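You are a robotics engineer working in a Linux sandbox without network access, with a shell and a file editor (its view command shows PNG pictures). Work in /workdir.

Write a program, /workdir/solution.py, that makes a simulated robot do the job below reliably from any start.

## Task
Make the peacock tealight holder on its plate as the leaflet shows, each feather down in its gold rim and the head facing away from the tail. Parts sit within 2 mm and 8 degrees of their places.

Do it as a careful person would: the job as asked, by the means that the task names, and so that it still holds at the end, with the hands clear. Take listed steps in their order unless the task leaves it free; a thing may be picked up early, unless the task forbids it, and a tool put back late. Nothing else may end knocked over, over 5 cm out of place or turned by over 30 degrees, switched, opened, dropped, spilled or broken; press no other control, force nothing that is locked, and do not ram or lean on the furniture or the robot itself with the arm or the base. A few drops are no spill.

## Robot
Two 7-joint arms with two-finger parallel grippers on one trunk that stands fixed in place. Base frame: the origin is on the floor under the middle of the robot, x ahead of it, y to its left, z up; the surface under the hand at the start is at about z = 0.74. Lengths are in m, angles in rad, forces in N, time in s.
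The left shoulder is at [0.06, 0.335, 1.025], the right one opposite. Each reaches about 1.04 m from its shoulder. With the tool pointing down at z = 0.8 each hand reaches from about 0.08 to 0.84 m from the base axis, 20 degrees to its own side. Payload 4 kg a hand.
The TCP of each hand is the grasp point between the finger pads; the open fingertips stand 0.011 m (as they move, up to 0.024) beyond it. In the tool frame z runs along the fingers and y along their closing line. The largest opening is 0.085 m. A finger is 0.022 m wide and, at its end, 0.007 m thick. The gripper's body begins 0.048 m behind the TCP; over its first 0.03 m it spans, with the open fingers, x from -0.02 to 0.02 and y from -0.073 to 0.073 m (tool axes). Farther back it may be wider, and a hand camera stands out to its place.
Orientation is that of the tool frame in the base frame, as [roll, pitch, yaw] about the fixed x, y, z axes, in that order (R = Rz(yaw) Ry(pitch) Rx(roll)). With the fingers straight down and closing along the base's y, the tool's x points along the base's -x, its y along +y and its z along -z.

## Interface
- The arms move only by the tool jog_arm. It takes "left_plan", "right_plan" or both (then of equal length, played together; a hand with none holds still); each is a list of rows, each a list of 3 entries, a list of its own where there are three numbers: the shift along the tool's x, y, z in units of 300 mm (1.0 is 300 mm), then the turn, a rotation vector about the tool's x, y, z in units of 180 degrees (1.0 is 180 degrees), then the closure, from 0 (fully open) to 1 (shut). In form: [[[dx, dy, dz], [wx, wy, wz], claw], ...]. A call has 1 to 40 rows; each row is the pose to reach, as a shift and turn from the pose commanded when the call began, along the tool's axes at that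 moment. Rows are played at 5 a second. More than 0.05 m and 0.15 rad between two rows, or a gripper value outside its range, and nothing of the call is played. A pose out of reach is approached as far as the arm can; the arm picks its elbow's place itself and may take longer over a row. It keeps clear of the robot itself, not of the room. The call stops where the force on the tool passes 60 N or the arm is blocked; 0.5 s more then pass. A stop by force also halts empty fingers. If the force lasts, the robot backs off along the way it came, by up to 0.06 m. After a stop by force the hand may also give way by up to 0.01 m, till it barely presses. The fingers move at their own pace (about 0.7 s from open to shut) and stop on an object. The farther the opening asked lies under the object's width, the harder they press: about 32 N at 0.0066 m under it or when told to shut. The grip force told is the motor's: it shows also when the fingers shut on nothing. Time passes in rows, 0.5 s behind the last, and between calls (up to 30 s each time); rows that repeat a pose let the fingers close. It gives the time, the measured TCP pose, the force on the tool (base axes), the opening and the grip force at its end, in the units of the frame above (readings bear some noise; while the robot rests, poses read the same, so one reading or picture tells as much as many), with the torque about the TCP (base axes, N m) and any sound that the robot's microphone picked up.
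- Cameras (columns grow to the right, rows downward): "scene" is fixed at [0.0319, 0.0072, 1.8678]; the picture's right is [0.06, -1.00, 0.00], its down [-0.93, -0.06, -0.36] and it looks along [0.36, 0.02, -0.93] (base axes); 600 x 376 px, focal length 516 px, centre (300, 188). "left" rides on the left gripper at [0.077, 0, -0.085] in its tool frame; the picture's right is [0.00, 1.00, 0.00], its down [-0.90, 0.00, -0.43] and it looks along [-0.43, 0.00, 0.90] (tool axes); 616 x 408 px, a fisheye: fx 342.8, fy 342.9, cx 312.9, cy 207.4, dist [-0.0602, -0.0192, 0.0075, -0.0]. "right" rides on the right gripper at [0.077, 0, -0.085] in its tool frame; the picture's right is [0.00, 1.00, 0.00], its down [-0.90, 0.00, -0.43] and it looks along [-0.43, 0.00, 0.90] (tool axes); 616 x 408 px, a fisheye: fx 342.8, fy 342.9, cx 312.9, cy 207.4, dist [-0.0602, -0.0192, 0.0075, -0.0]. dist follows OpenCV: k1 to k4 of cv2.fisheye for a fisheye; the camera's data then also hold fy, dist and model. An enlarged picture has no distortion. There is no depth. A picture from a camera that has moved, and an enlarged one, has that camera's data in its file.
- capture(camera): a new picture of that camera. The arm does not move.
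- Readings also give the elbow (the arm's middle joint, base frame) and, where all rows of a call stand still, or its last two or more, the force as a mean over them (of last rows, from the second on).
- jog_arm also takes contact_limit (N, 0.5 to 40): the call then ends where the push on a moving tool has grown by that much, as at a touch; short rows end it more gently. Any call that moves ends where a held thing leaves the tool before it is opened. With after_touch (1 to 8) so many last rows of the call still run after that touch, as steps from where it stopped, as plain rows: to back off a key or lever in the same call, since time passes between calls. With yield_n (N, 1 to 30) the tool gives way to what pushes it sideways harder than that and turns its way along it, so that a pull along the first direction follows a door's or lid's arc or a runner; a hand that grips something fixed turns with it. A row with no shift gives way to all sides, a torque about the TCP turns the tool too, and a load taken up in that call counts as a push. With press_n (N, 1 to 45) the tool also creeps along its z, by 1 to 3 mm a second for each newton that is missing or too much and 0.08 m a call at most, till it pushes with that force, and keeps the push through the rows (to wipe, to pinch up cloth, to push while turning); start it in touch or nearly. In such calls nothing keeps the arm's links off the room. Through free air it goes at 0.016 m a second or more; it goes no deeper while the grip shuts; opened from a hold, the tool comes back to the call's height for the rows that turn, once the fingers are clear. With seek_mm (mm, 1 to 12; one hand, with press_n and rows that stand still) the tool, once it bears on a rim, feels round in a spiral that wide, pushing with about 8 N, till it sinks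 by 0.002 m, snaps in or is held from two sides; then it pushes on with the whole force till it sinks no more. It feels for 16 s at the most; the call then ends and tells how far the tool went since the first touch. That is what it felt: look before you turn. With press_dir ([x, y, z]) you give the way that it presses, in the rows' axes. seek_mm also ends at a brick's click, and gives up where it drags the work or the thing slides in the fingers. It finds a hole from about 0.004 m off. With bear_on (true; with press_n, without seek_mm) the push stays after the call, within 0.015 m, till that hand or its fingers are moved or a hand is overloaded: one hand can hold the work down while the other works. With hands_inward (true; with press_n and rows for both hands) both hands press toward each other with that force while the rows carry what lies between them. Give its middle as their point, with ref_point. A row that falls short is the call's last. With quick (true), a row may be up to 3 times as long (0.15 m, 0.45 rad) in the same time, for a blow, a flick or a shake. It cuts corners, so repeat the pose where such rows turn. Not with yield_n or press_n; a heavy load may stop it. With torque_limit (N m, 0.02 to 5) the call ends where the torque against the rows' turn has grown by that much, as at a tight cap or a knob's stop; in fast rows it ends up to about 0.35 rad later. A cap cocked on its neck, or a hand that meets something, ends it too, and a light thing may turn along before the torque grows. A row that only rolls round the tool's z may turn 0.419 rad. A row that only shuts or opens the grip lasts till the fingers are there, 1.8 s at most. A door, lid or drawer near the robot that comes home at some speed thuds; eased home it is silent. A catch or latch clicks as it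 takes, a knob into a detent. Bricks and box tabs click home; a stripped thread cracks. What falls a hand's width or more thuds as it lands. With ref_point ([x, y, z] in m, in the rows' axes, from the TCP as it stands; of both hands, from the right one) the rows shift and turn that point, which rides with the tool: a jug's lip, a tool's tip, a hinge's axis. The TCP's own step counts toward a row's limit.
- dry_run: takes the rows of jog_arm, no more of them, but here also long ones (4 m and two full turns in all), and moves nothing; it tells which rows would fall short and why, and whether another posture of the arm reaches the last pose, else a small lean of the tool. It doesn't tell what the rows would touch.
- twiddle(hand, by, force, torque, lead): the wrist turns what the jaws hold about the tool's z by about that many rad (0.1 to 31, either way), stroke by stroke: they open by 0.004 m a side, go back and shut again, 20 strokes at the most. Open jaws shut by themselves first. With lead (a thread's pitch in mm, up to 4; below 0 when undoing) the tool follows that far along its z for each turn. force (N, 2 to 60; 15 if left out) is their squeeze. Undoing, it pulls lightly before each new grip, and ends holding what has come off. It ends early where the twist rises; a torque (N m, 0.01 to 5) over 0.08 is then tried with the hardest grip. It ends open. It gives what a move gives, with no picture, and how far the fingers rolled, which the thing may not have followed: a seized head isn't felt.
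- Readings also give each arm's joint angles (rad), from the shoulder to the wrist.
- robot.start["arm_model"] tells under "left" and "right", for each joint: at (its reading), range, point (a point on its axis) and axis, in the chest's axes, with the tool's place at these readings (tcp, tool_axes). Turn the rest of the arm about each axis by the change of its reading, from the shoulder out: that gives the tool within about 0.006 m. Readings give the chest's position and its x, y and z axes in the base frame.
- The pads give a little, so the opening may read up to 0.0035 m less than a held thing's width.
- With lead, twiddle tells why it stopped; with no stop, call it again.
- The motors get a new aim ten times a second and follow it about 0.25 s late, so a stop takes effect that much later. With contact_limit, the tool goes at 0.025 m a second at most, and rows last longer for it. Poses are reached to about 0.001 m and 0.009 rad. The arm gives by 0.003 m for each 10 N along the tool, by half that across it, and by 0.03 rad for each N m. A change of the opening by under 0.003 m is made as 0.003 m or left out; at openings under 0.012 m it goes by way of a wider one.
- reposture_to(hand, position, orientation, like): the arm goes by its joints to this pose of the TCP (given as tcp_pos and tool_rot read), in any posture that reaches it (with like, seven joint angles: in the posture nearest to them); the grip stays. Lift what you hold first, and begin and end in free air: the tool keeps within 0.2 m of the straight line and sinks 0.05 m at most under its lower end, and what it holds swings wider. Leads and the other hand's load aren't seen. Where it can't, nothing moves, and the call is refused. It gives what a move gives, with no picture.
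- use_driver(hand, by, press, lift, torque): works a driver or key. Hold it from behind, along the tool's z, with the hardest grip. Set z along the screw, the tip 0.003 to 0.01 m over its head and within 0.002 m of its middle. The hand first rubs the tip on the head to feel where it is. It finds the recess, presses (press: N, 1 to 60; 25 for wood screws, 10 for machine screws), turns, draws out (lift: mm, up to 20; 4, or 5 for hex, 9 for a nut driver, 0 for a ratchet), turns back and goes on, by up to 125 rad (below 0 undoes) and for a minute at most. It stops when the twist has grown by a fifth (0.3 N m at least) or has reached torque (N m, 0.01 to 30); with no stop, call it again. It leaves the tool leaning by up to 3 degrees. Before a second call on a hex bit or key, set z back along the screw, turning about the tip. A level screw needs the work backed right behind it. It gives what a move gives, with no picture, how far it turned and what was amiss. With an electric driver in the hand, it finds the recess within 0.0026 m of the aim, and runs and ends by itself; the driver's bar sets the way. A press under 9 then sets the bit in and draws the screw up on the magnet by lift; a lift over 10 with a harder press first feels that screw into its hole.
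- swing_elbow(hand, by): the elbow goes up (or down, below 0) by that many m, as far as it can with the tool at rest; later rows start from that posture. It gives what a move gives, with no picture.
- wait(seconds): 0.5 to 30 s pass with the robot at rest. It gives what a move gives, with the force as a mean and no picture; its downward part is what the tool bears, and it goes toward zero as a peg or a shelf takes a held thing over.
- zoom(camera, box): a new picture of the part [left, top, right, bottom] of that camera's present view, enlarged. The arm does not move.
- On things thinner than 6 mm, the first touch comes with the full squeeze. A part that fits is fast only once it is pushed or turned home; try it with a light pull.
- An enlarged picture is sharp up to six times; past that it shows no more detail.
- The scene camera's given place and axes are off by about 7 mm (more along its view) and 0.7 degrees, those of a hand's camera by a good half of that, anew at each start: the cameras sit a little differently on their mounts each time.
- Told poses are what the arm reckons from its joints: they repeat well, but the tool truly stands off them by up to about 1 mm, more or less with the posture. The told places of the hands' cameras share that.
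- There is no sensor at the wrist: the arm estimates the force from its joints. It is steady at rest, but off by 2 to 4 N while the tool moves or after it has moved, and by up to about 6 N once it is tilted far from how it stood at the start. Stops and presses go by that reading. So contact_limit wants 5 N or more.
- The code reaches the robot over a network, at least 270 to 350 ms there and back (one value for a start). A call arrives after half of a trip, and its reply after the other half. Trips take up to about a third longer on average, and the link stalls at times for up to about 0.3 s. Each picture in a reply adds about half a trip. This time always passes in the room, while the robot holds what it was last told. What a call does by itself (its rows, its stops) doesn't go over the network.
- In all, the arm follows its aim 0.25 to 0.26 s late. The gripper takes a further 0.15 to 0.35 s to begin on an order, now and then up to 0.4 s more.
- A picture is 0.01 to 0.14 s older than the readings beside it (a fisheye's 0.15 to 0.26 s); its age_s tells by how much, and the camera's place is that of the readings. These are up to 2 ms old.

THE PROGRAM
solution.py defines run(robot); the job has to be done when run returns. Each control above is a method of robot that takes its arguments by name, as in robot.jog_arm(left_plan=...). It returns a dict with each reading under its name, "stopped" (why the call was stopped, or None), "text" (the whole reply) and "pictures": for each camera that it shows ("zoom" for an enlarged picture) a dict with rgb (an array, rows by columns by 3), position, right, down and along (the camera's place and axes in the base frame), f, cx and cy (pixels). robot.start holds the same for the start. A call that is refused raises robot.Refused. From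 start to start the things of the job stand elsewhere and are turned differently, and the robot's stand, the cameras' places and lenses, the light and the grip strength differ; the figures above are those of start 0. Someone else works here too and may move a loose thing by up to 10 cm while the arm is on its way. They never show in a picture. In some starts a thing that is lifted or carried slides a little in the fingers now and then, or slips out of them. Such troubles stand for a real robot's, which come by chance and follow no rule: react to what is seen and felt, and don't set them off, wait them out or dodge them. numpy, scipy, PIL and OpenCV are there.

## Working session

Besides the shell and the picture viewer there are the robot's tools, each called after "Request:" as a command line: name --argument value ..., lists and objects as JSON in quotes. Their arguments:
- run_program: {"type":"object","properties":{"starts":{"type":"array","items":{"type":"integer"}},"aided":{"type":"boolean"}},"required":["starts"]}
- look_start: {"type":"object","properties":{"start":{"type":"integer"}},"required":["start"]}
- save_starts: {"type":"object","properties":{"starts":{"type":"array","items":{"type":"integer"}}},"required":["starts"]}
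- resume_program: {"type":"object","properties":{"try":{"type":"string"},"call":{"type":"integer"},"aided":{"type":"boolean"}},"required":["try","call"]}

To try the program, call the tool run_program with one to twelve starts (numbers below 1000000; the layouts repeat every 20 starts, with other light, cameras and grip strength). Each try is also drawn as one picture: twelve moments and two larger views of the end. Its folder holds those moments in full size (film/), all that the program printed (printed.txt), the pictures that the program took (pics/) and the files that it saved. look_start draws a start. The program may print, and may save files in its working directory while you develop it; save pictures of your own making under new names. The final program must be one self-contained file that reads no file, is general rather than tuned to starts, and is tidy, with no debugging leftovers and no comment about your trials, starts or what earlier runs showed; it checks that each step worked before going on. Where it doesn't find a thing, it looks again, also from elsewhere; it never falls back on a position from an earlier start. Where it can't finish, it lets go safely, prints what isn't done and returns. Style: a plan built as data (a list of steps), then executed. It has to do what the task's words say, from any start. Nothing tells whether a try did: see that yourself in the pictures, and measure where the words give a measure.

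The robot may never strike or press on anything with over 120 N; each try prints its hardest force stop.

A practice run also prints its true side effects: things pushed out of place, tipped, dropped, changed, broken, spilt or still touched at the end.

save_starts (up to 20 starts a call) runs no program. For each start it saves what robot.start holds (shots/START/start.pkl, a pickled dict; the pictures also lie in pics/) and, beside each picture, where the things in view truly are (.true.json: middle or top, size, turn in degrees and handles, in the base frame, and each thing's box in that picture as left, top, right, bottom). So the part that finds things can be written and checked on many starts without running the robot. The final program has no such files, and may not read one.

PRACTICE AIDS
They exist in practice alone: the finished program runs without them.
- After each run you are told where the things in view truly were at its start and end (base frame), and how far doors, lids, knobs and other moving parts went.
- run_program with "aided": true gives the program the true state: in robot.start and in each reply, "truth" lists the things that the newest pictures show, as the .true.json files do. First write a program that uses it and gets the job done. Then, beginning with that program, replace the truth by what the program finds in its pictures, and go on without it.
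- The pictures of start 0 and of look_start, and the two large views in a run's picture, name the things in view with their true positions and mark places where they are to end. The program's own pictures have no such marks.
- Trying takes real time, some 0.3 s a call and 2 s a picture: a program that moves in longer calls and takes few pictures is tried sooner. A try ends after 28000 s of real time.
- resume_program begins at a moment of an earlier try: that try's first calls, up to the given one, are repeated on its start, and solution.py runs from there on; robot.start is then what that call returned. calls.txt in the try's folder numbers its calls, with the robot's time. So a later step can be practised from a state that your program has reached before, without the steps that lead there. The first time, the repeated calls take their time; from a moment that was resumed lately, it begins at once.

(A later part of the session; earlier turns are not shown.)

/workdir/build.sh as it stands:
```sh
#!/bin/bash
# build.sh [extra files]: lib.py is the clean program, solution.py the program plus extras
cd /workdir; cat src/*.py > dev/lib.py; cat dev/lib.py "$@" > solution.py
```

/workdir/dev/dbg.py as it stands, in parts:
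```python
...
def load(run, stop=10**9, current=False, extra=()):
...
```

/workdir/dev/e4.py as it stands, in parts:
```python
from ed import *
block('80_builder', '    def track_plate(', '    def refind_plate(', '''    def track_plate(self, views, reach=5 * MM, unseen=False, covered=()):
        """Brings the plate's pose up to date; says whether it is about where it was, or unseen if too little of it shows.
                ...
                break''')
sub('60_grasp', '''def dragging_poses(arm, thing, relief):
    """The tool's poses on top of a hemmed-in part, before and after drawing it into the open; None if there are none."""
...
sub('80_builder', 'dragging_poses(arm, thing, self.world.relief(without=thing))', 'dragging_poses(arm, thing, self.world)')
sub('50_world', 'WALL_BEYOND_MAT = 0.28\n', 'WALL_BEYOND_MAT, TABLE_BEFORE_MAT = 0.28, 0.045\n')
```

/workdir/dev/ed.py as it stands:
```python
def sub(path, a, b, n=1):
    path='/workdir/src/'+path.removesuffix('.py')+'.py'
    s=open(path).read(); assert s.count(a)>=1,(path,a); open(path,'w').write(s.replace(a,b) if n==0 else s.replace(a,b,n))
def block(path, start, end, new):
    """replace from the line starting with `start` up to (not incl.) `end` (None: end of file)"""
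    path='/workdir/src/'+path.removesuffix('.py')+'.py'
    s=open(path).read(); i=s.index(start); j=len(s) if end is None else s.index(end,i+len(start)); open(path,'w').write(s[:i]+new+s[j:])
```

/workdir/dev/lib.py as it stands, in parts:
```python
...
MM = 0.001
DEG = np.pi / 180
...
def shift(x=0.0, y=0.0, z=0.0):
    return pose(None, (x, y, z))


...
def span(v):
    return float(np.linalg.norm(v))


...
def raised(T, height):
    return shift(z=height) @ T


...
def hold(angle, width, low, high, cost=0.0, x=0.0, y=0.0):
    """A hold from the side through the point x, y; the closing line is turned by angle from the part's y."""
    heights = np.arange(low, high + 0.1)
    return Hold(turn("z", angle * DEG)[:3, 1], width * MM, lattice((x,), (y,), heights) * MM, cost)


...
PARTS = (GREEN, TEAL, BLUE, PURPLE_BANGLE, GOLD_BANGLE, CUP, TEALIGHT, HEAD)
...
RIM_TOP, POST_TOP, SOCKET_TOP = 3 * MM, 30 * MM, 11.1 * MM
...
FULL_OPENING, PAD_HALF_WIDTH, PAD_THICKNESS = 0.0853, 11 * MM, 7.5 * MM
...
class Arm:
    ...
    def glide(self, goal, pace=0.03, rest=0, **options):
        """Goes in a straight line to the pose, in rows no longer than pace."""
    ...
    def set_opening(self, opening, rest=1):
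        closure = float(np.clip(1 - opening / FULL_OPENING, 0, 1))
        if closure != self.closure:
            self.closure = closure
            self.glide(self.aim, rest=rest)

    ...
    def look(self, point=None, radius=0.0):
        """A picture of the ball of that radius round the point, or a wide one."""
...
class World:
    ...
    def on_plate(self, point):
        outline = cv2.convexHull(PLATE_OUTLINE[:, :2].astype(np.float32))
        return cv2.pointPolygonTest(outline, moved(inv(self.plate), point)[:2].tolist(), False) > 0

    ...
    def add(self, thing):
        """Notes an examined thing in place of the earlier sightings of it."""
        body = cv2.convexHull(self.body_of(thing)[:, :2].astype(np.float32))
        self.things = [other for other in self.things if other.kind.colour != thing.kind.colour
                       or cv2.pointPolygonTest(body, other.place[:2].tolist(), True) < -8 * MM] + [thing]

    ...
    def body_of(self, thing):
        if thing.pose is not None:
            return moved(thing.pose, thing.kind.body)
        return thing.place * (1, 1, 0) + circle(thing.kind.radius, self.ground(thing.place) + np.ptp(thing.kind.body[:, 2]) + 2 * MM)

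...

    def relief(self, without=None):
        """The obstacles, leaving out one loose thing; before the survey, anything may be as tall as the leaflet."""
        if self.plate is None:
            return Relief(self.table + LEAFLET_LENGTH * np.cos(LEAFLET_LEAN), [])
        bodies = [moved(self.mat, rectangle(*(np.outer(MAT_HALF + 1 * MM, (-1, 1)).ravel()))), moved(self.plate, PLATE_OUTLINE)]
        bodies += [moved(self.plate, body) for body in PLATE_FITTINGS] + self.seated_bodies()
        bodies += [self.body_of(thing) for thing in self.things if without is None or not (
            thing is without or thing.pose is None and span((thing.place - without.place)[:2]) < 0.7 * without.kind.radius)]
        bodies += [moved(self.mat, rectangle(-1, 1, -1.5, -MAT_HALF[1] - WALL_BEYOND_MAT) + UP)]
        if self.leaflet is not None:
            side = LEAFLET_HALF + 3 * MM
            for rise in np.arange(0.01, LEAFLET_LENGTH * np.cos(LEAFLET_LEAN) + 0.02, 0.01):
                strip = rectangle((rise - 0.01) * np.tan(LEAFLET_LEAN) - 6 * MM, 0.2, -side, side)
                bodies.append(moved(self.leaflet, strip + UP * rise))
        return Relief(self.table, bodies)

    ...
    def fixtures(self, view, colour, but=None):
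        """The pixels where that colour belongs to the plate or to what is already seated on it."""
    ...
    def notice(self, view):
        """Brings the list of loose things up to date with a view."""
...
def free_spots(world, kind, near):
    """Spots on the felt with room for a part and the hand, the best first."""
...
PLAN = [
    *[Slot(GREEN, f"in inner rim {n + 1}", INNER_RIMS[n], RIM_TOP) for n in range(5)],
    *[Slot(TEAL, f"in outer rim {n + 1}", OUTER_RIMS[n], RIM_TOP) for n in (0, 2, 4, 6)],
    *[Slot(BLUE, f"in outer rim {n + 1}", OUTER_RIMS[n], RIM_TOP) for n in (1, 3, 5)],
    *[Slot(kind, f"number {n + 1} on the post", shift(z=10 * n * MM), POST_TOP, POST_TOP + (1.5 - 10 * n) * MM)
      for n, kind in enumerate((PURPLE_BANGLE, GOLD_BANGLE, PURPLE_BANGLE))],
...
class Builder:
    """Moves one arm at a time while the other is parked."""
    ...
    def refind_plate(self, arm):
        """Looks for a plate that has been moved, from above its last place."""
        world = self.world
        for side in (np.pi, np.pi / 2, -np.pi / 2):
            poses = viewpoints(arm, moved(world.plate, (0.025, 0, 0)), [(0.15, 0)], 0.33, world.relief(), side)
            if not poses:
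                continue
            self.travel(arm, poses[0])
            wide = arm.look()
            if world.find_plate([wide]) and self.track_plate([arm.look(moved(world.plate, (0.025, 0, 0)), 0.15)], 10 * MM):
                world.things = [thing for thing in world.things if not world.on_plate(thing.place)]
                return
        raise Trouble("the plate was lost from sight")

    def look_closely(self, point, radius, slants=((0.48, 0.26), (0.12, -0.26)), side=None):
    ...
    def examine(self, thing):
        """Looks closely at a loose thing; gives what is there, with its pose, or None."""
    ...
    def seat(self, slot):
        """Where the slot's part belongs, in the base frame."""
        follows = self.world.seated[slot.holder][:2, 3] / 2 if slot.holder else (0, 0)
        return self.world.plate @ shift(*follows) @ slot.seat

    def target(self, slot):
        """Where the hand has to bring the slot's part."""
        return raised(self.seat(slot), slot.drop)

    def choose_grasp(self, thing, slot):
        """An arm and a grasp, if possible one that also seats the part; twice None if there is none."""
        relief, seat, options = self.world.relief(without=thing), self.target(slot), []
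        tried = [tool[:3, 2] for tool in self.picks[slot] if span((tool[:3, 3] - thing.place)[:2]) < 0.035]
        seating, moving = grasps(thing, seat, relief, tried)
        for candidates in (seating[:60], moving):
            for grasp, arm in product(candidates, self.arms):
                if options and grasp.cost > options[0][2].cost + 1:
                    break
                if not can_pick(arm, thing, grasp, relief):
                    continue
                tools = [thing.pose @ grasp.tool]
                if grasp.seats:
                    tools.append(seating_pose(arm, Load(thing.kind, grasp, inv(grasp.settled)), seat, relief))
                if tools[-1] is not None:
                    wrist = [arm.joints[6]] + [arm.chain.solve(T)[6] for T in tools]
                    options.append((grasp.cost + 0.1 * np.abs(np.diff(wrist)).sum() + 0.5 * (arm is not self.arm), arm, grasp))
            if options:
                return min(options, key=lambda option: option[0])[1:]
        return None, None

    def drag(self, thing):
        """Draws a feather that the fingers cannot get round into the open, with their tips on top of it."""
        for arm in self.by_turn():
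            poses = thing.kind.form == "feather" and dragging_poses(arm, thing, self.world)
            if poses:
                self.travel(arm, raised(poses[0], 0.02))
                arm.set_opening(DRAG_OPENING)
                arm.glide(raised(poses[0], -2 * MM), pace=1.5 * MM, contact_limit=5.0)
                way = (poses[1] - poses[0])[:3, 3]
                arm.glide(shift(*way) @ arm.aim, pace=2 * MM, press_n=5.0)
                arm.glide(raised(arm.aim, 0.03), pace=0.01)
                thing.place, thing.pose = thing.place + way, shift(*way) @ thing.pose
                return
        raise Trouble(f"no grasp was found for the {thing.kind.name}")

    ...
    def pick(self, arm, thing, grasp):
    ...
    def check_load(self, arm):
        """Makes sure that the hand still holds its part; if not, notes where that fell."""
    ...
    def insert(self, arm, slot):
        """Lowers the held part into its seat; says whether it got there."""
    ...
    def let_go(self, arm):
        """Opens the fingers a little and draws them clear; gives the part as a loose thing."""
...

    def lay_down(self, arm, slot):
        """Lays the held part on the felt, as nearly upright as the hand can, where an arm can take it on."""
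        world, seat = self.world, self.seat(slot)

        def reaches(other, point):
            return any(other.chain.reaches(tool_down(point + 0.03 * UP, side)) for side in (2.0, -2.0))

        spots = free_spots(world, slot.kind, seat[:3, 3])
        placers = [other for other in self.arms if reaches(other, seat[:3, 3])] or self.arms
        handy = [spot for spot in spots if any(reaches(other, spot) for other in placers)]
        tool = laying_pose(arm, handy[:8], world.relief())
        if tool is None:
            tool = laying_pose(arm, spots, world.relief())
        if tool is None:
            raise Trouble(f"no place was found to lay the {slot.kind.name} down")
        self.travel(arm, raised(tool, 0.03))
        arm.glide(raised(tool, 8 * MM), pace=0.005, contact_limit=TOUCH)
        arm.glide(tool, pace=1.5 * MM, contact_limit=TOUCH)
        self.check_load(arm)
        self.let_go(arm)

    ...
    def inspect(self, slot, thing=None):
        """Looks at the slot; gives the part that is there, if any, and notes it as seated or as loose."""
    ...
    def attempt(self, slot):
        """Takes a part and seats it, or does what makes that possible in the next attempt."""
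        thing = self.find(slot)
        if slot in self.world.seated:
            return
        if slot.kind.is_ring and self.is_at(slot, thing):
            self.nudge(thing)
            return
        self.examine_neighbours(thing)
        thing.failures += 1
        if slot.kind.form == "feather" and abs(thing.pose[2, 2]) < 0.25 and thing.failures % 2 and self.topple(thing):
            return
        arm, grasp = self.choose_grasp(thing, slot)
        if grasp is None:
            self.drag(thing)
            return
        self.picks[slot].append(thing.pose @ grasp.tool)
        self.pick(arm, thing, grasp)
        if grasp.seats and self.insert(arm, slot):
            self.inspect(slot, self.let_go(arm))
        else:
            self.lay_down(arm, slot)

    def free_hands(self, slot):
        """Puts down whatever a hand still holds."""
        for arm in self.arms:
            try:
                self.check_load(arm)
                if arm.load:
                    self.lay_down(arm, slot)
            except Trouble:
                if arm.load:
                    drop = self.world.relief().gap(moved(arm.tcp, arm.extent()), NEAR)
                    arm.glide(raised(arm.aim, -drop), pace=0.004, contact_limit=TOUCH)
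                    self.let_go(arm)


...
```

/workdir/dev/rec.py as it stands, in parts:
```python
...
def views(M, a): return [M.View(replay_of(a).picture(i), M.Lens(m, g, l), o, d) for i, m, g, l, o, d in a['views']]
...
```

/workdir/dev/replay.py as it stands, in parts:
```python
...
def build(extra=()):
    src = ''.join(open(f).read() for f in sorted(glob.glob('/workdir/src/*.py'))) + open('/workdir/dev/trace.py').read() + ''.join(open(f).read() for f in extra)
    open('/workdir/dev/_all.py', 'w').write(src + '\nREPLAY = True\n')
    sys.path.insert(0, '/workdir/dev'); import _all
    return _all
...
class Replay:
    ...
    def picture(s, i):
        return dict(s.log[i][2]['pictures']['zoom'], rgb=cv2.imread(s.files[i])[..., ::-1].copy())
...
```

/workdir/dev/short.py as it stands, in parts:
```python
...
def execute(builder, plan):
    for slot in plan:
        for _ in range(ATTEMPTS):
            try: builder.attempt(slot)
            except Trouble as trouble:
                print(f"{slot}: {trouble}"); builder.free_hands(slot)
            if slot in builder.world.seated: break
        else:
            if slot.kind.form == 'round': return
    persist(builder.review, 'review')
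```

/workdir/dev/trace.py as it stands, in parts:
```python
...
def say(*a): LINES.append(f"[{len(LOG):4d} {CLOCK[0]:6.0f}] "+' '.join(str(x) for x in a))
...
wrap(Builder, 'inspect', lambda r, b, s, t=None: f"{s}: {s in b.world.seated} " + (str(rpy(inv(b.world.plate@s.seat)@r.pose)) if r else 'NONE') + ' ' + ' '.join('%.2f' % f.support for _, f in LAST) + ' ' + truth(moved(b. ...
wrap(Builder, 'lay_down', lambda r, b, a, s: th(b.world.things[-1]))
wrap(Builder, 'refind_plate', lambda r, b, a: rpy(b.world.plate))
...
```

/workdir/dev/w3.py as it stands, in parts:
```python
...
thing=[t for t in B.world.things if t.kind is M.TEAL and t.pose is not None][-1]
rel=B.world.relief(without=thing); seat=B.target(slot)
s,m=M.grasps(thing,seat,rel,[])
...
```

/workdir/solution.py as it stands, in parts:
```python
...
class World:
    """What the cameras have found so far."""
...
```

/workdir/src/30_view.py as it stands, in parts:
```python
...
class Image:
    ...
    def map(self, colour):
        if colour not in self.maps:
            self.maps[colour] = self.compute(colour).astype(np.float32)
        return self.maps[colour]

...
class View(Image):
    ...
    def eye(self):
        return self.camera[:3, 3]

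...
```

```bash
cd /workdir/dev; cat short.py; cat > e.py <<'EOF'
from ed import *
sub('50_world','''    def relief(self, without=None):
        """The obstacles, leaving out one loose thing; before the survey, anything may be as tall as the leaflet."""''',
'''    def relief(self, *without):
        """The obstacles, leaving out some loose things; before the survey, anything may be as tall as the leaflet."""''')
sub('50_world','''        bodies += [self.body_of(thing) for thing in self.things if without is None or not (
            thing is without or thing.pose is None and span((thing.place - without.place)[:2]) < 0.7 * without.kind.radius)]
''','''        bodies += [self.body_of(thing) for thing in self.things if not any(
            thing is other or thing.pose is None and span((thing.place - other.place)[:2]) < 0.7 * other.kind.radius
            for other in without)]
''')
sub('60_grasp','relief(without=thing)','relief(thing)',0)
sub('80_builder','relief(without=thing)','relief(thing)',0)
sub('80_builder','''        follows = self.world.seated[slot.holder][:2, 3] / 2 if slot.holder else (0, 0)
        return self.world.plate @ shift(*follows) @ slot.seat
''','''        holder = self.world.seated.get(slot.holder, np.eye(4))
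        return self.world.plate @ shift(*holder[:2, 3] / 2) @ slot.seat

    def slot_for(self, kind):
        """The next slot that takes this kind of part."""
        return min((slot for slot in PLAN if slot.kind is kind), key=lambda slot: slot in self.world.seated)
''')
sub('80_builder','''    def choose_grasp(self, thing, slot):
        """An arm and a grasp, if possible one that also seats the part; twice None if there is none."""
        relief, seat, options = self.world.relief(thing), self.target(slot), []
''','''    def choose_grasp(self, thing, slot, ignoring=()):
        """An arm and a grasp, if possible one that also seats the part; twice None if there is none."""
        relief, seat, options = self.world.relief(thing, *ignoring), self.target(slot), []
''')
sub('80_builder','''    def drag(self, thing):
''','''    def clear_seat(self, slot, thing):
        """Lays aside a loose part that keeps the hand from seating this one; says whether anything seemed to."""
        world, seat = self.world, self.seat(slot)[:3, 3]
        near = [other for other in world.things if other is not thing and other.kind in PARTS
                and span((other.place - seat)[:2]) < 0.08 + other.kind.radius
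                and world.body_of(other)[:, 2].max() > world.plate[2, 3] + RIM_TOP]
        grasp = near and self.choose_grasp(thing, slot, ignoring=near)[1]
        if not (grasp and grasp.seats):
            return False
        other = self.examine(min(near, key=lambda other: span((other.place - seat)[:2]) - other.kind.radius))
        if other:
            self.move_aside(other, *self.choose_grasp(other, self.slot_for(other.kind)))
        return True

    def move_aside(self, thing, arm, grasp):
        if grasp is None:
            self.drag(thing)
        else:
            self.pick(arm, thing, grasp)
            self.lay_down(arm)

    def drag(self, thing):
''')
sub('80_builder','''    def lay_down(self, arm, slot):
        """Lays the held part on the felt, as nearly upright as the hand can, where an arm can take it on."""
        world, seat = self.world, self.seat(slot)
''','''    def lay_down(self, arm):
        """Lays the held part on the felt, as nearly upright as the hand can, where an arm can take it on."""
        world, kind = self.world, arm.load.kind
        seat = self.seat(self.slot_for(kind))
''')
sub('80_builder','free_spots(world, slot.kind, seat','free_spots(world, kind, seat')
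sub('80_builder','to lay the {slot.kind.name} down','to lay the {kind.name} down')
block('80_builder','''        arm, grasp = self.choose_grasp(thing, slot)
        if grasp is None:
            self.drag(thing)''','''    def free_hands''','''        arm, grasp = self.choose_grasp(thing, slot)
        seats = grasp is not None and grasp.seats
        if not seats and self.clear_seat(slot, thing):
            return
        if grasp is not None:
            self.picks[slot].append(thing.pose @ grasp.tool)
        if not seats:
            self.move_aside(thing, arm, grasp)
            return
        self.pick(arm, thing, grasp)
        if self.insert(arm, slot):
            self.inspect(slot, self.let_go(arm))
        else:
            self.lay_down(arm)
            self.refind_plate(arm)

''')
sub('80_builder','def free_hands(self, slot):','def free_hands(self):')
sub('80_builder','self.lay_down(arm, slot)','self.lay_down(arm)',0)
sub('90_run','free_hands(slot)','free_hands()')
sub('80_builder','''                world.things = [thing for thing in world.things if not world.on_plate(thing.place)]
                return
''','''                world.things = [thing for thing in world.things if not world.on_plate(thing.place)]
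                world.notice(wide)
                return
''')
EOF
python e.py; sed -i "s/wrap(Builder, 'lay_down', lambda r, b, a, s:/wrap(Builder, 'clear_seat', lambda r, b, s, t: r or None)\nwrap(Builder, 'lay_down', lambda r, b, a:/; s/wrap(Builder, 'choose_grasp', lambda r, b, t, s: f\"{r\[0\].side} /wrap(Builder, 'choose_grasp', lambda r, b, t, s, **k: f\"{'IGNORING ' if k else ''}{r[0].side} {'seat' if r[1].seats else 'move'} /" trace.py; grep -n "choose_grasp\|lay_down" trace.py | cut -c1-220
cat > drop.py <<'EOF'


# ---- development: lets each part fall once near its seat
_line_up = Builder.line_up
DROPPED = set()
def line_up(self, arm, slot, height):
    if slot not in DROPPED and slot.kind.name in DROP_KINDS:
        DROPPED.add(slot)
        rng = np.random.default_rng(int(abs(self.world.plate[0, 3]) * 1e7) + len(DROPPED))
        a, r = rng.uniform(0, 6.28), rng.uniform(0.0, 0.045)
        arm.glide(shift(r * np.cos(a), r * np.sin(a), rng.uniform(0.0, 0.025)) @ arm.aim)
        say('DROP', slot, round(r * 1000), round(a / DEG))
        closure = arm.closure
        arm.set_opening(arm.load.grasp.hold.width + 6 * MM, rest=3)
        arm.glide(raised(arm.aim, 0.03))
        arm.set_opening((1 - closure) * FULL_OPENING, rest=3)
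        self.check_load(arm)
    return _line_up(self, arm, slot, height)
Builder.line_up = line_up
DROP_KINDS = ('gold bangle', 'candle cup', 'tealight', 'peacock head')
EOF
cd ..; ./build.sh dev/trace.py dev/drop.py; python -c "import solution"
```

```text
PLAN[:] = PLAN[12:]
ATTEMPTS = 6
def execute(builder, plan):
    for slot in plan:
        for _ in range(ATTEMPTS):
            try: builder.attempt(slot)
            except Trouble as trouble:
                print(f"{slot}: {trouble}"); builder.free_hands(slot)
            if slot in builder.world.seated: break
        else:
            if slot.kind.form == 'round': return
    persist(builder.review, 'review')
46:wrap(Builder, 'choose_grasp', lambda r, b, t, s, **k: f"{'IGNORING ' if k else ''}{r[0].side} {'seat' if r[1].seats else 'move'} {gr(r[1])} tool {rpy(t.pose@r[1].tool)}" if r[0] else 'none')
67:wrap(Builder, 'lay_down', lambda r, b, a: th(b.world.things[-1]))
```

```bash
cd /workdir/dev; cat > e.py <<'EOF'
from ed import *
sub('80_builder','''                world.notice(wide)
                return
''','''                return
''')
sub('80_builder','''            self.lay_down(arm)
            self.refind_plate(arm)
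''','''            self.lay_down(arm)
            self.refind_plate(arm)
            self.world.notice(arm.look())
''')
EOF
python e.py; sed -i 's/free_hands(slot)/free_hands()/' short.py; cd ..; ./build.sh dev/trace.py dev/drop.py; python -c "import solution"
```

```text
(no output)
```

Request:
run_program --starts '[157,160,161,163]' --aided true

```text
start 157: the program ran to its end; ended at 3357 s after 1299 calls; force stops 0; side effects: none; picture: runs/033_start157/film.png
truly, at the start (base frame, m): peacock plate middle [0.463, -0.125, 0.772], turned -90.0 degrees; purple silk bangle middle [0.306, -0.33, 0.756], turned -7.0 degrees; gold silk bangle middle [0.325, -0.449, 0.756], turned -87.0 degrees; purple silk bangle middle [0.445, -0.415, 0.756], turned -90.0 degrees; candle cup middle [0.424, -0.34, 0.761], turned -34.0 degrees; tealight middle [0.545, -0.315, 0.759], turned -90.0 degrees; peacock head middle [0.496, -0.498, 0.78], turned 75.0 degrees; large teal feather middle [0.635, 0.128, 0.746], turned -42.0 degrees; large blue feather middle [0.578, 0.096, 0.757], turned 89.0 degrees; large teal feather middle [0.43, 0.192, 0.757], turned 172.0 degrees; large blue feather middle [0.552, 0.227, 0.755], turned 90.0 degrees; large teal feather middle [0.427, 0.269, 0.746], turned 0.0 degrees; large blue feather middle [0.33, 0.22, 0.757], turned -34.0 degrees; large teal feather middle [0.59, 0.196, 0.757], turned 86.0 degrees; small green feather middle [0.453, 0.031, 0.757], turned -80.0 degrees; small green feather middle [0.329, 0.023, 0.757], turned -174.0 degrees
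truly, at the end (base frame, m): peacock plate middle [0.463, -0.125, 0.772], turned -90.0 degrees; purple silk bangle middle [0.445, -0.126, 0.768], turned -8.0 degrees; gold silk bangle middle [0.445, -0.125, 0.778], turned -77.0 degrees; purple silk bangle middle [0.445, -0.126, 0.788], turned -88.0 degrees; candle cup middle [0.443, -0.072, 0.781], turned -30.0 degrees; tealight middle [0.545, -0.315, 0.759], turned -90.0 degrees; peacock head middle [0.496, -0.498, 0.78], turned 75.0 degrees; large teal feather middle [0.445, -0.223, 0.769], turned -89.0 degrees; large blue feather middle [0.495, -0.21, 0.769], turned -60.0 degrees; large teal feather middle [0.53, -0.174, 0.769], turned -30.0 degrees; large blue feather middle [0.543, -0.125, 0.769], turned 0.0 degrees; large teal feather middle [0.445, -0.027, 0.769], turned 89.0 degrees; large blue feather middle [0.495, -0.04, 0.769], turned 61.0 degrees; large teal feather middle [0.53, -0.076, 0.769], turned 29.0 degrees; small green feather middle [0.495, -0.163, 0.769], turned -39.0 degrees; small green feather middle [0.461, -0.186, 0.769], turned -77.0 degrees
gold bangle number 2 on the post: the gold bangle slipped out of the fingers
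candle cup in the post: the candle cup slipped out of the fingers
candle cup in the post: no candle cup was found
candle cup in the post: no candle cup was found
candle cup in the post: no candle cup was found
candle cup in the post: no candle cup was found
candle cup in the post: no candle cup was found
candle cup in the post: no candle cup was found
candle cup in the post: no candle cup was found
candle cup in the post: no candle cup was found
candle cup in the post: no candle cup was found
candle cup in the post: no candle cup was found
candle cup in the post: no candle cup was found
candle cup in the post: no candle cup was found
candle cup in the post: no candle cup was found
candle cup in the post: no candle cup was found
candle cup in the post: no candle cup was found
Not done: candle cup in the post; tealight in the cup; peacock head in its socket
calls 1299 sim 3357 cpu 237 real 2401

start 160: the program ran to its end; ended at 4855 s after 1697 calls; force stops 0; side effects: none; picture: runs/033_start160/film.png
truly, at the start (base frame, m): peacock plate middle [0.412, 0.025, 0.772], turned -90.0 degrees; purple silk bangle middle [0.254, -0.163, 0.756], turned 89.0 degrees; gold silk bangle middle [0.373, -0.188, 0.756], turned -2.0 degrees; purple silk bangle middle [0.497, -0.361, 0.745], turned -144.0 degrees; candle cup middle [0.235, -0.047, 0.757], turned -100.0 degrees; tealight middle [0.533, -0.16, 0.759], turned -172.0 degrees; peacock head middle [0.405, -0.365, 0.78], turned 1.0 degrees; large teal feather middle [0.459, 0.187, 0.757], turned -48.0 degrees; large blue feather middle [0.538, 0.264, 0.757], turned 10.0 degrees; large teal feather middle [0.28, 0.414, 0.746], turned -98.0 degrees; large blue feather middle [0.232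, 0.014, 0.749], turned 94.0 degrees; large teal feather middle [0.336, 0.409, 0.746], turned 32.0 degrees; large blue feather middle [0.305, 0.329, 0.757], turned 123.0 degrees; large teal feather middle [0.347, 0.224, 0.757], turned 65.0 degrees; small green feather middle [0.255, 0.125, 0.757], turned -32.0 degrees; small green feather middle [0.223, 0.344, 0.746], turned -113.0 degrees
truly, at the end (base frame, m): peacock plate middle [0.413, 0.025, 0.772], turned -90.0 degrees; purple silk bangle middle [0.395, 0.025, 0.768], turned 95.0 degrees; gold silk bangle middle [0.394, 0.024, 0.778], turned 3.0 degrees; purple silk bangle middle [0.394, 0.026, 0.788], turned -141.0 degrees; candle cup middle [0.395, 0.026, 0.794], turned -110.0 degrees; tealight middle [0.398, 0.043, 0.813], turned 179.0 degrees; peacock head middle [0.405, -0.365, 0.78], turned 1.0 degrees; large teal feather middle [0.48, -0.023, 0.769], turned -29.0 degrees; large blue feather middle [0.494, 0.025, 0.769], turned 0.0 degrees; large teal feather middle [0.395, 0.123, 0.769], turned 91.0 degrees; large blue feather middle [0.444, -0.059, 0.769], turned -58.0 degrees; large teal feather middle [0.48, 0.074, 0.769], turned 30.0 degrees; large blue feather middle [0.444, 0.11, 0.769], turned 60.0 degrees; large teal feather middle [0.394, -0.073, 0.769], turned -89.0 degrees; small green feather middle [0.41, -0.035, 0.769], turned -72.0 degrees; small green feather middle [0.41, 0.085, 0.769], turned 77.0 degrees
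gold bangle number 2 on the post: the gold bangle slipped out of the fingers
gold bangle number 2 on the post: the gold bangle has moved in the fingers
candle cup in the post: the candle cup slipped out of the fingers
candle cup in the post: the candle cup is no longer where it was
candle cup in the post: the candle cup is no longer where it was
tealight in the cup: the tealight slipped out of the fingers
tealight in the cup: no tealight was found
tealight in the cup: no tealight was found
tealight in the cup: no tealight was found
tealight in the cup: no tealight was found
tealight in the cup: no tealight was found
tealight in the cup: no tealight was found
tealight in the cup: no tealight was found
tealight in the cup: no tealight was found
tealight in the cup: no tealight was found
tealight in the cup: no tealight was found
tealight in the cup: no tealight was found
tealight in the cup: no tealight was found
tealight in the cup: no tealight was found
tealight in the cup: no tealight was found
tealight in the cup: no tealight was found
Not done: tealight in the cup; peacock head in its socket
calls 1697 sim 4855 cpu 289 real 3124

start 161: the program ran to its end; ended at 1483 s after 766 calls; force stops 0; side effects: none; picture: runs/033_start161/film.png
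truly, at the start (base frame, m): peacock plate middle [0.413, -0.175, 0.772], turned -90.0 degrees; purple silk bangle middle [0.242, -0.163, 0.754], turned 149.0 degrees; gold silk bangle middle [0.254, -0.282, 0.756], turned -10.0 degrees; purple silk bangle middle [0.451, -0.538, 0.752], turned 149.0 degrees; candle cup middle [0.339, -0.377, 0.761], turned -124.0 degrees; tealight middle [0.58, -0.436, 0.748], turned -164.0 degrees; peacock head middle [0.392, -0.45, 0.791], turned -142.0 degrees; large teal feather middle [0.532, 0.006, 0.757], turned 38.0 degrees; large blue feather middle [0.559, 0.069, 0.749], turned -110.0 degrees; large teal feather middle [0.488, 0.096, 0.757], turned -75.0 degrees; large blue feather middle [0.406, -0.006, 0.757], turned 142.0 degrees; large teal feather middle [0.423, 0.221, 0.746], turned -50.0 degrees; large blue feather middle [0.278, 0.222, 0.746], turned 111.0 degrees; large teal feather middle [0.266, -0.01, 0.757], turned 82.0 degrees; small green feather middle [0.339, 0.011, 0.757], turned 131.0 degrees; small green feather middle [0.34, 0.076, 0.757], turned 11.0 degrees
truly, at the end (base frame, m): peacock plate middle [0.413, -0.175, 0.772], turned -90.0 degrees; purple silk bangle middle [0.395, -0.175, 0.768], turned 149.0 degrees; gold silk bangle middle [0.395, -0.174, 0.778], turned -10.0 degrees; purple silk bangle middle [0.395, -0.175, 0.788], turned 144.0 degrees; candle cup middle [0.395, -0.174, 0.794], turned -126.0 degrees; tealight middle [0.395, -0.175, 0.806], turned -162.0 degrees; peacock head middle [0.329, -0.175, 0.803], turned -90.0 degrees; large teal feather middle [0.48, -0.224, 0.769], turned -32.0 degrees; large blue feather middle [0.494, -0.175, 0.769], turned -1.0 degrees;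 large teal feather middle [0.48, -0.126, 0.769], turned 31.0 degrees; large blue feather middle [0.444, -0.26, 0.769], turned -62.0 degrees; large teal feather middle [0.395, -0.077, 0.769], turned 92.0 degrees; large blue feather middle [0.444, -0.09, 0.769], turned 61.0 degrees; large teal feather middle [0.395, -0.273, 0.769], turned -92.0 degrees; small green feather middle [0.444, -0.213, 0.769], turned -38.0 degrees; small green feather middle [0.457, -0.175, 0.769], turned -1.0 degrees
gold bangle number 2 on the post: the gold bangle slipped out of the fingers
gold bangle number 2 on the post: the gold bangle has moved in the fingers
purple bangle number 3 on the post: the purple bangle slipped out of the fingers
candle cup in the post: the candle cup slipped out of the fingers
tealight in the cup: the tealight slipped out of the fingers
peacock head in its socket: the peacock head slipped out of the fingers
The peacock tealight holder is finished.
calls 766 sim 1482 cpu 101 real 1188

start 163: the program ran to its end; ended at 3016 s after 1112 calls; force stops 0; side effects: none; picture: runs/033_start163/film.png
truly, at the start (base frame, m): peacock plate middle [0.513, -0.075, 0.772], turned -90.0 degrees; purple silk bangle middle [0.382, -0.299, 0.756], turned 28.0 degrees; gold silk bangle middle [0.374, -0.408, 0.756], turned 33.0 degrees; purple silk bangle middle [0.495, -0.365, 0.756], turned -90.0 degrees; candle cup middle [0.48, -0.282, 0.761], turned -123.0 degrees; tealight middle [0.652, -0.355, 0.755], turned -32.0 degrees; peacock head middle [0.546, -0.459, 0.78], turned 104.0 degrees; large teal feather middle [0.617, 0.123, 0.757], turned 0.0 degrees; large blue feather middle [0.553, 0.166, 0.757], turned -79.0 degrees;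 large teal feather middle [0.376, 0.3, 0.746], turned -51.0 degrees; large blue feather middle [0.376, -0.1, 0.757], turned 87.0 degrees; large teal feather middle [0.586, 0.311, 0.746], turned -13.0 degrees; large blue feather middle [0.505, 0.319, 0.746], turned 134.0 degrees; large teal feather middle [0.352, 0.146, 0.757], turned 48.0 degrees; small green feather middle [0.322, 0.019, 0.746], turned -102.0 degrees; small green feather middle [0.415, 0.169, 0.757], turned -107.0 degrees
truly, at the end (base frame, m): peacock plate middle [0.512, -0.075, 0.772], turned -90.0 degrees; purple silk bangle middle [0.495, -0.074, 0.768], turned 29.0 degrees; gold silk bangle middle [0.527, -0.065, 0.79], turned 29.0 degrees; purple silk bangle middle [0.495, -0.365, 0.756], turned -90.0 degrees; candle cup middle [0.48, -0.282, 0.761], turned -123.0 degrees; tealight middle [0.652, -0.355, 0.755], turned -32.0 degrees; peacock head middle [0.546, -0.459, 0.78], turned 104.0 degrees; large teal feather middle [0.58, -0.124, 0.769], turned -31.0 degrees; large blue feather middle [0.545, -0.16, 0.769], turned -60.0 degrees; large teal feather middle [0.495, 0.023, 0.769], turned 91.0 degrees; large blue feather middle [0.593, -0.075, 0.769], turned 0.0 degrees; large teal feather middle [0.58, -0.026, 0.769], turned 29.0 degrees; large blue feather middle [0.544, 0.01, 0.769], turned 60.0 degrees; large teal feather middle [0.495, -0.173, 0.769], turned -92.0 degrees; small green feather middle [0.51, -0.015, 0.769], turned 75.0 degrees; small green feather middle [0.543, -0.113, 0.769], turned -39.0 degrees
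gold bangle number 2 on the post: the gold bangle slipped out of the fingers
gold bangle number 2 on the post: no gold bangle was found
gold bangle number 2 on the post: no gold bangle was found
gold bangle number 2 on the post: no gold bangle was found
gold bangle number 2 on the post: no gold bangle was found
gold bangle number 2 on the post: no gold bangle was found
gold bangle number 2 on the post: no gold bangle was found
gold bangle number 2 on the post: no gold bangle was found
gold bangle number 2 on the post: no gold bangle was found
gold bangle number 2 on the post: no gold bangle was found
gold bangle number 2 on the post: no gold bangle was found
gold bangle number 2 on the post: no gold bangle was found
gold bangle number 2 on the post: no gold bangle was found
gold bangle number 2 on the post: no gold bangle was found
gold bangle number 2 on the post: no gold bangle was found
gold bangle number 2 on the post: no gold bangle was found
Not done: gold bangle number 2 on the post; purple bangle number 3 on the post; candle cup in the post; tealight in the cup; peacock head in its socket
calls 1112 sim 3016 cpu 212 real 2162
```

```bash
cd /workdir/dev; for r in 157 160 163; do echo == $r; grep -n -A5 "DROP" ../runs/033_start$r/trace.txt | grep -v "ml \|track_plate" | cut -c1-230 | tail -9; done
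```

```text
== 157
291-[ 560   1077] inspect gold bangle number 2 on the post: False NONE 0.13 0.17 0.00 0.12 0.12 0.14 TRUE purple silk  [-0.4 -1.9 -4.7] yaw-8 tilt0 
292-[ 565   1095] examine right gold bangle [ 425.9 -127.3  769.7] s0.80 n2 -> gold bangle [ 428.  -129.7  782.7    4.8  -43.5    9.7] s0.95 n1 mid [ 424.7 -130.7  786.3] TRUE gold silk ba [ 424. -131.  787.] yaw-88 tilt43 
--
339:[ 689   1344] DROP candle cup in the post 44 80
340-[ 692   1349] insert TROUBLE the candle cup slipped out of the fingers
341-[ 692   1349] attempt TROUBLE the candle cup slipped out of the fingers
342-[ 698   1355] examine right candle cup [453.8 -81.3 769.7] s0.80 n2 -> None  
343-[ 715   1408] survey plate [ 444.  -124.   762.7    0.     0.     0. ] mat [ 443.8 -125.2  750.7   -0.    -0.    -0. ] leaflet [ 656.8 -135.2  739.7   -0.    -0.   -11.4] grey [array([172., 163., 139.]), array([161., 152., 129
344-      peacock head [ 492.5 -495.9  739.7    0.    -0.   -15.2] s0.76 n6
== 160
349-[ 761   1511] examine right candle cup [414.5  -0.1 770.5] s0.80 n2 -> None  
350-[ 766   1521] examine right candle cup [421.  -11.1 770.5] s0.80 n1 -> candle cup [417.5 -23.2 772.1 -84.4 -19.5  21.4] s0.45 n1 mid [413.5 -13.8 773.1] TRUE candle cup [419. -11. 787.] yaw-134 tilt69 
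351-[ 766   1521] choose_grasp right move w45 gap3.5 lean60 cost15.6 [  5.5 -20.5  18.8 180.   60.  -75. ] tool [ 409.3   -8.5  795.  -174.9  -24.6  -69.3] 
--
381:[ 851   1692] DROP tealight in the cup 16 78
382-[ 854   1697] insert TROUBLE the tealight slipped out of the fingers
383-[ 854   1697] attempt TROUBLE the tealight slipped out of the fingers
385-[ 859   1703] inspect tealight in the cup: False NONE 0.70 0.96 0.17 0.18 0.19 0.17 TRUE candle cup [ 1.4 -0.1 -4.5] yaw-110 tilt0 
386-[ 864   1720] examine right tealight [397.5  41.6 770.5] s0.80 n2 -> None  
== 163
251:[ 497    974] DROP gold bangle number 2 on the post 33 13
252-[ 500    979] insert TROUBLE the gold bangle slipped out of the fingers
253-[ 500    979] attempt TROUBLE the gold bangle slipped out of the fingers
254-[ 506    984] examine right gold bangle [527.1 -69.7 770.7] s0.80 n2 -> None  
255-[ 511    991] examine right candle cup [ 477.8 -286.9  758.7] s0.80 n9 -> candle cup [ 480.1 -284.   751.7   -0.    -0.     5.3] s0.87 n1 mid [ 480.1 -284.   761.3] TRUE candle cup [ 480. -282.  761.] yaw-123 tilt0 
256-[ 528   1044] survey plate [492.  -76.  763.7   0.    0.    0. ] mat [492.5 -77.8 751.7   0.   -0.   -0.1] leaflet [674.5  13.1 740.7  -0.    0.   -0.3] grey [array([159., 151., 132.]), array([154., 144., 123.])]
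```

```bash
cd /workdir/dev; cat > w5.py <<'EOF'
import sys
from replay import *
rows=[]
for run,calls in (('033_start157',[698]),('033_start160',[761,864]),('033_start163',[506])):
    R=Replay(run)
    for c in calls:
        idx=[i for i in sorted(R.files) if i<c][-3:]
        print(run,idx)
        rows.append(np.hstack([cv2.resize(cv2.imread(R.files[i]),(380,380)) for i in idx[:2]]))
cv2.imwrite('/workdir/pics/m.png',np.vstack([np.hstack(rows[:2]),np.hstack(rows[2:])]))
EOF
python w5.py
```

```text
033_start157 [694, 696, 697]
033_start160 [757, 759, 760]
033_start160 [860, 862, 863]
033_start163 [502, 504, 505]
```

View /workdir/pics/m.png

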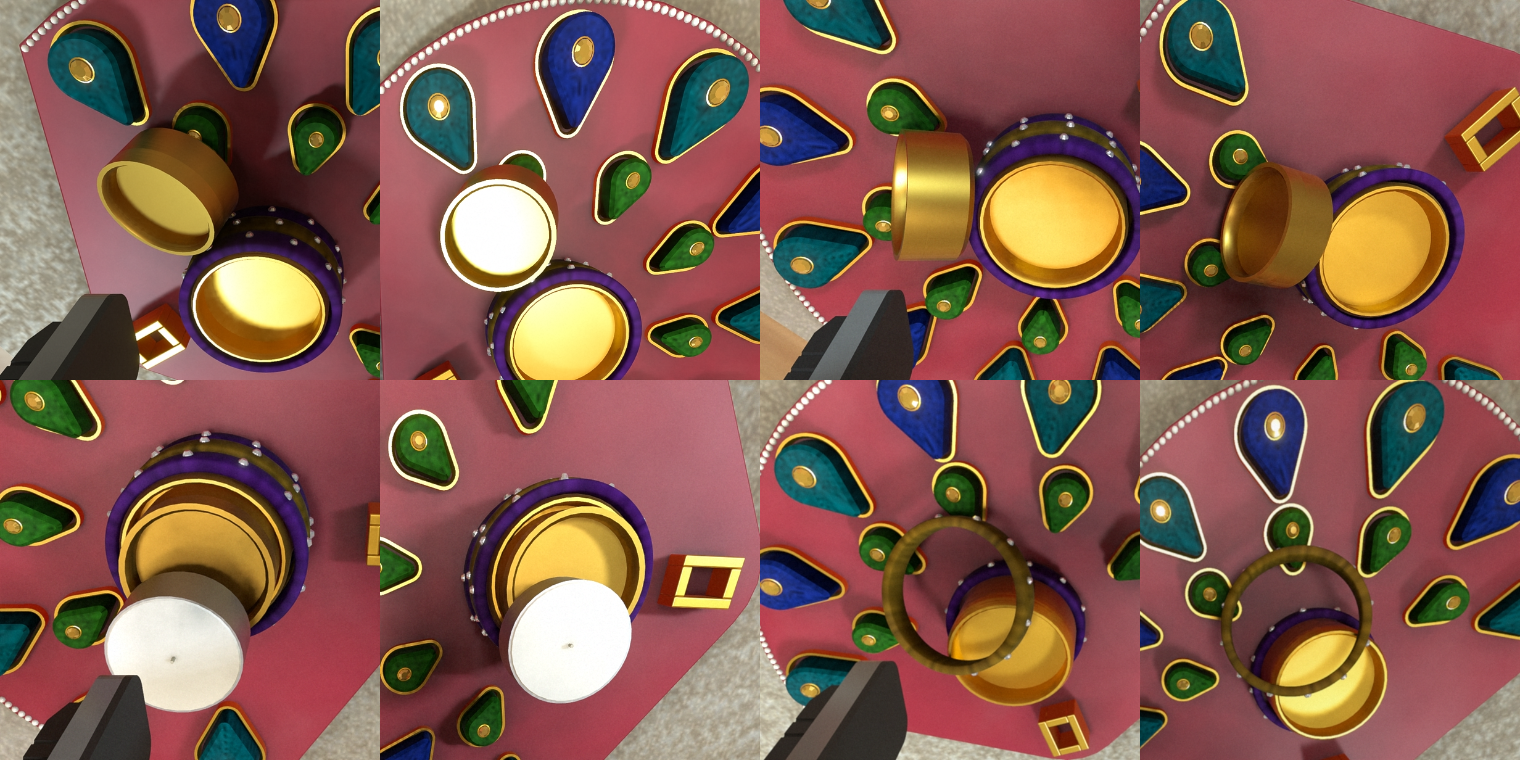

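```bash
cd /workdir/dev; cat > cases.py <<'EOF'
"""cases.py run...: replays a try with its own program and stores every identify call near the plate in runs/X/cases.pkl"""
import sys, importlib.util, pickle; sys.path.insert(0,'/workdir/dev')
from replay import *
def record(run, stop=10**9):
    spec = importlib.util.spec_from_file_location('old', f'/workdir/runs/{run}/solution.py'); M = importlib.util.module_from_spec(spec); sys.modules['old']=M; spec.loader.exec_module(M); M.REPLAY = True
    R = Replay(run, stop); A = []; f = M.identify; pic = R.picture
    R.picture = lambda i: dict(pic(i), index=i)
    def g(w, views, thing, *a):
        r = f(w, views, thing, *a)
        ts = R.log[R.i-1][2].get('truth') or []; ts = ts['things'] if isinstance(ts, dict) else ts
        A.append(dict(run=run, call=R.i, kind=thing.kind.name, place=thing.place, views=[(v.picture['index'], v.lens.mount, v.lens.grey, v.lens.lift, v.opening, v.distance) for v in views],
                      plate=w.plate.copy(), table=w.table, mat=w.mat, leaflet=w.leaflet, seated={str(s): T for s, T in w.seated.items()}, truth=ts,
                      result=r and (r.kind.name, r.pose, r.support), on_plate=w.on_plate(thing.place)))
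        return r
    M.identify = g
    try: M.run(R)
    except End as e: print('replay:', e)
    pickle.dump(A, open(f'/workdir/runs/{run}/cases.pkl', 'wb'))
def load(*runs): return [a for run in runs for a in pickle.load(open(f'/workdir/runs/{run}/cases.pkl', 'rb'))]
def world_of(M, a):
    w = M.World(); w.plate, w.table, w.mat, w.leaflet = a['plate'], a['table'], a['mat'], a['leaflet']
    w.seated = {s: a['seated'][str(s)] for s in M.PLAN if str(s) in a['seated']}
    return w
if __name__ == '__main__':
    for x in sys.argv[1:]:
        run, _, stop = x.partition(':'); record(run, int(stop or 10**9))
EOF
(python cases.py 033_start157:760 033_start163:560 > /dev/null &  python cases.py 033_start160:930 033_start161 >/dev/null; wait)
cat > w6.py <<'EOF'
from cases import *
np.set_printoptions(precision=0,suppress=True)
for a in load('033_start157','033_start160','033_start161','033_start163'):
    if a['on_plate']:
        ts=[t for t in a['truth'] if a['kind'].split()[-1] in t['name'] and a['kind'].split()[0] in t['name']]
        t=min(ts,key=lambda t:np.linalg.norm(t['centre']-a['place']),default=None)
        print(a['run'],a['call'],a['kind'],a['place']*1e3,a['result'] and (a['result'][0],a['result'][1][:3,3]*1e3,round(a['result'][2],2)),t and (np.array(t['centre'])*1e3,t['tilt']))
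EOF
python w6.py
```

```text
033_start157 564 gold bangle [ 426. -127.  770.] ('gold bangle', array([ 428., -130.,  783.]), np.float64(0.95)) (array([ 424., -131.,  787.]), 43)
033_start157 697 candle cup [454. -81. 770.] None (array([443., -72., 781.]), 23)
033_start160 760 candle cup [414.  -0. 771.] None (array([419., -11., 787.]), 69)
033_start160 765 candle cup [421. -11. 771.] ('candle cup', array([418., -23., 772.]), np.float64(0.45)) (array([419., -11., 787.]), 69)
033_start160 775 candle cup [414. -14. 773.] None (array([419., -11., 787.]), 69)
033_start160 780 candle cup [413. -14. 771.] None (array([419., -11., 787.]), 69)
033_start160 786 candle cup [420. -16. 771.] None (array([419., -11., 787.]), 69)
033_start160 791 candle cup [426.  -6. 771.] None (array([419., -11., 787.]), 69)
033_start160 796 candle cup [414. -15. 771.] ('candle cup', array([415.,  -2., 783.]), np.float64(0.57)) (array([419., -11., 787.]), 69)
033_start160 863 tealight [397.  42. 771.] None (array([398.,  43., 813.]), 0)
033_start160 868 tealight [375.  65. 771.] None (array([398.,  43., 813.]), 0)
033_start161 445 gold bangle [ 377. -180.  771.] ('gold bangle', array([ 379., -178.,  783.]), np.float64(0.92)) (array([ 375., -177.,  787.]), 44)
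033_start161 478 gold bangle [ 375. -178.  787.] ('gold bangle', array([ 377., -179.,  783.]), np.float64(0.77)) (array([ 373., -179.,  787.]), 42)
033_start161 715 peacock head [ 332. -178.  771.] None (array([ 329., -135.,  773.]), 104)
033_start161 726 large blue feather [ 334. -153.  771.] ('peacock head', array([ 334., -175.,  782.]), np.float64(0.69)) (array([395., -77., 769.]), 3)
033_start163 505 gold bangle [527. -70. 771.] None (array([527., -65., 790.]), 24)
```

```bash
cd /workdir/dev; cat > w7.py <<'EOF'
from cases import *
from rec import views, draw
M=build()
rows=[]
for a in load('033_start157','033_start160','033_start163'):
    if a['on_plate'] and a['call'] in (697,760,786,863,505):
        w=world_of(M,a); kind=next(k for k in M.PARTS if k.name==a['kind']); row=[]
        for v in views(M,a):
            m=v.map(kind.colour); fx=w.fixtures(v,kind.colour)
            im=np.dstack([m*255,np.maximum(m,0.6*v.map('wood'))*255,np.maximum(m*0,fx*120)]).astype(np.uint8)
            row.append(cv2.resize(im,(300,300)))
        rows.append(np.vstack(row))
cv2.imwrite('/workdir/pics/m.png',np.hstack(rows)[...,::-1])
EOF
python w7.py
```

```text
(no output)
```

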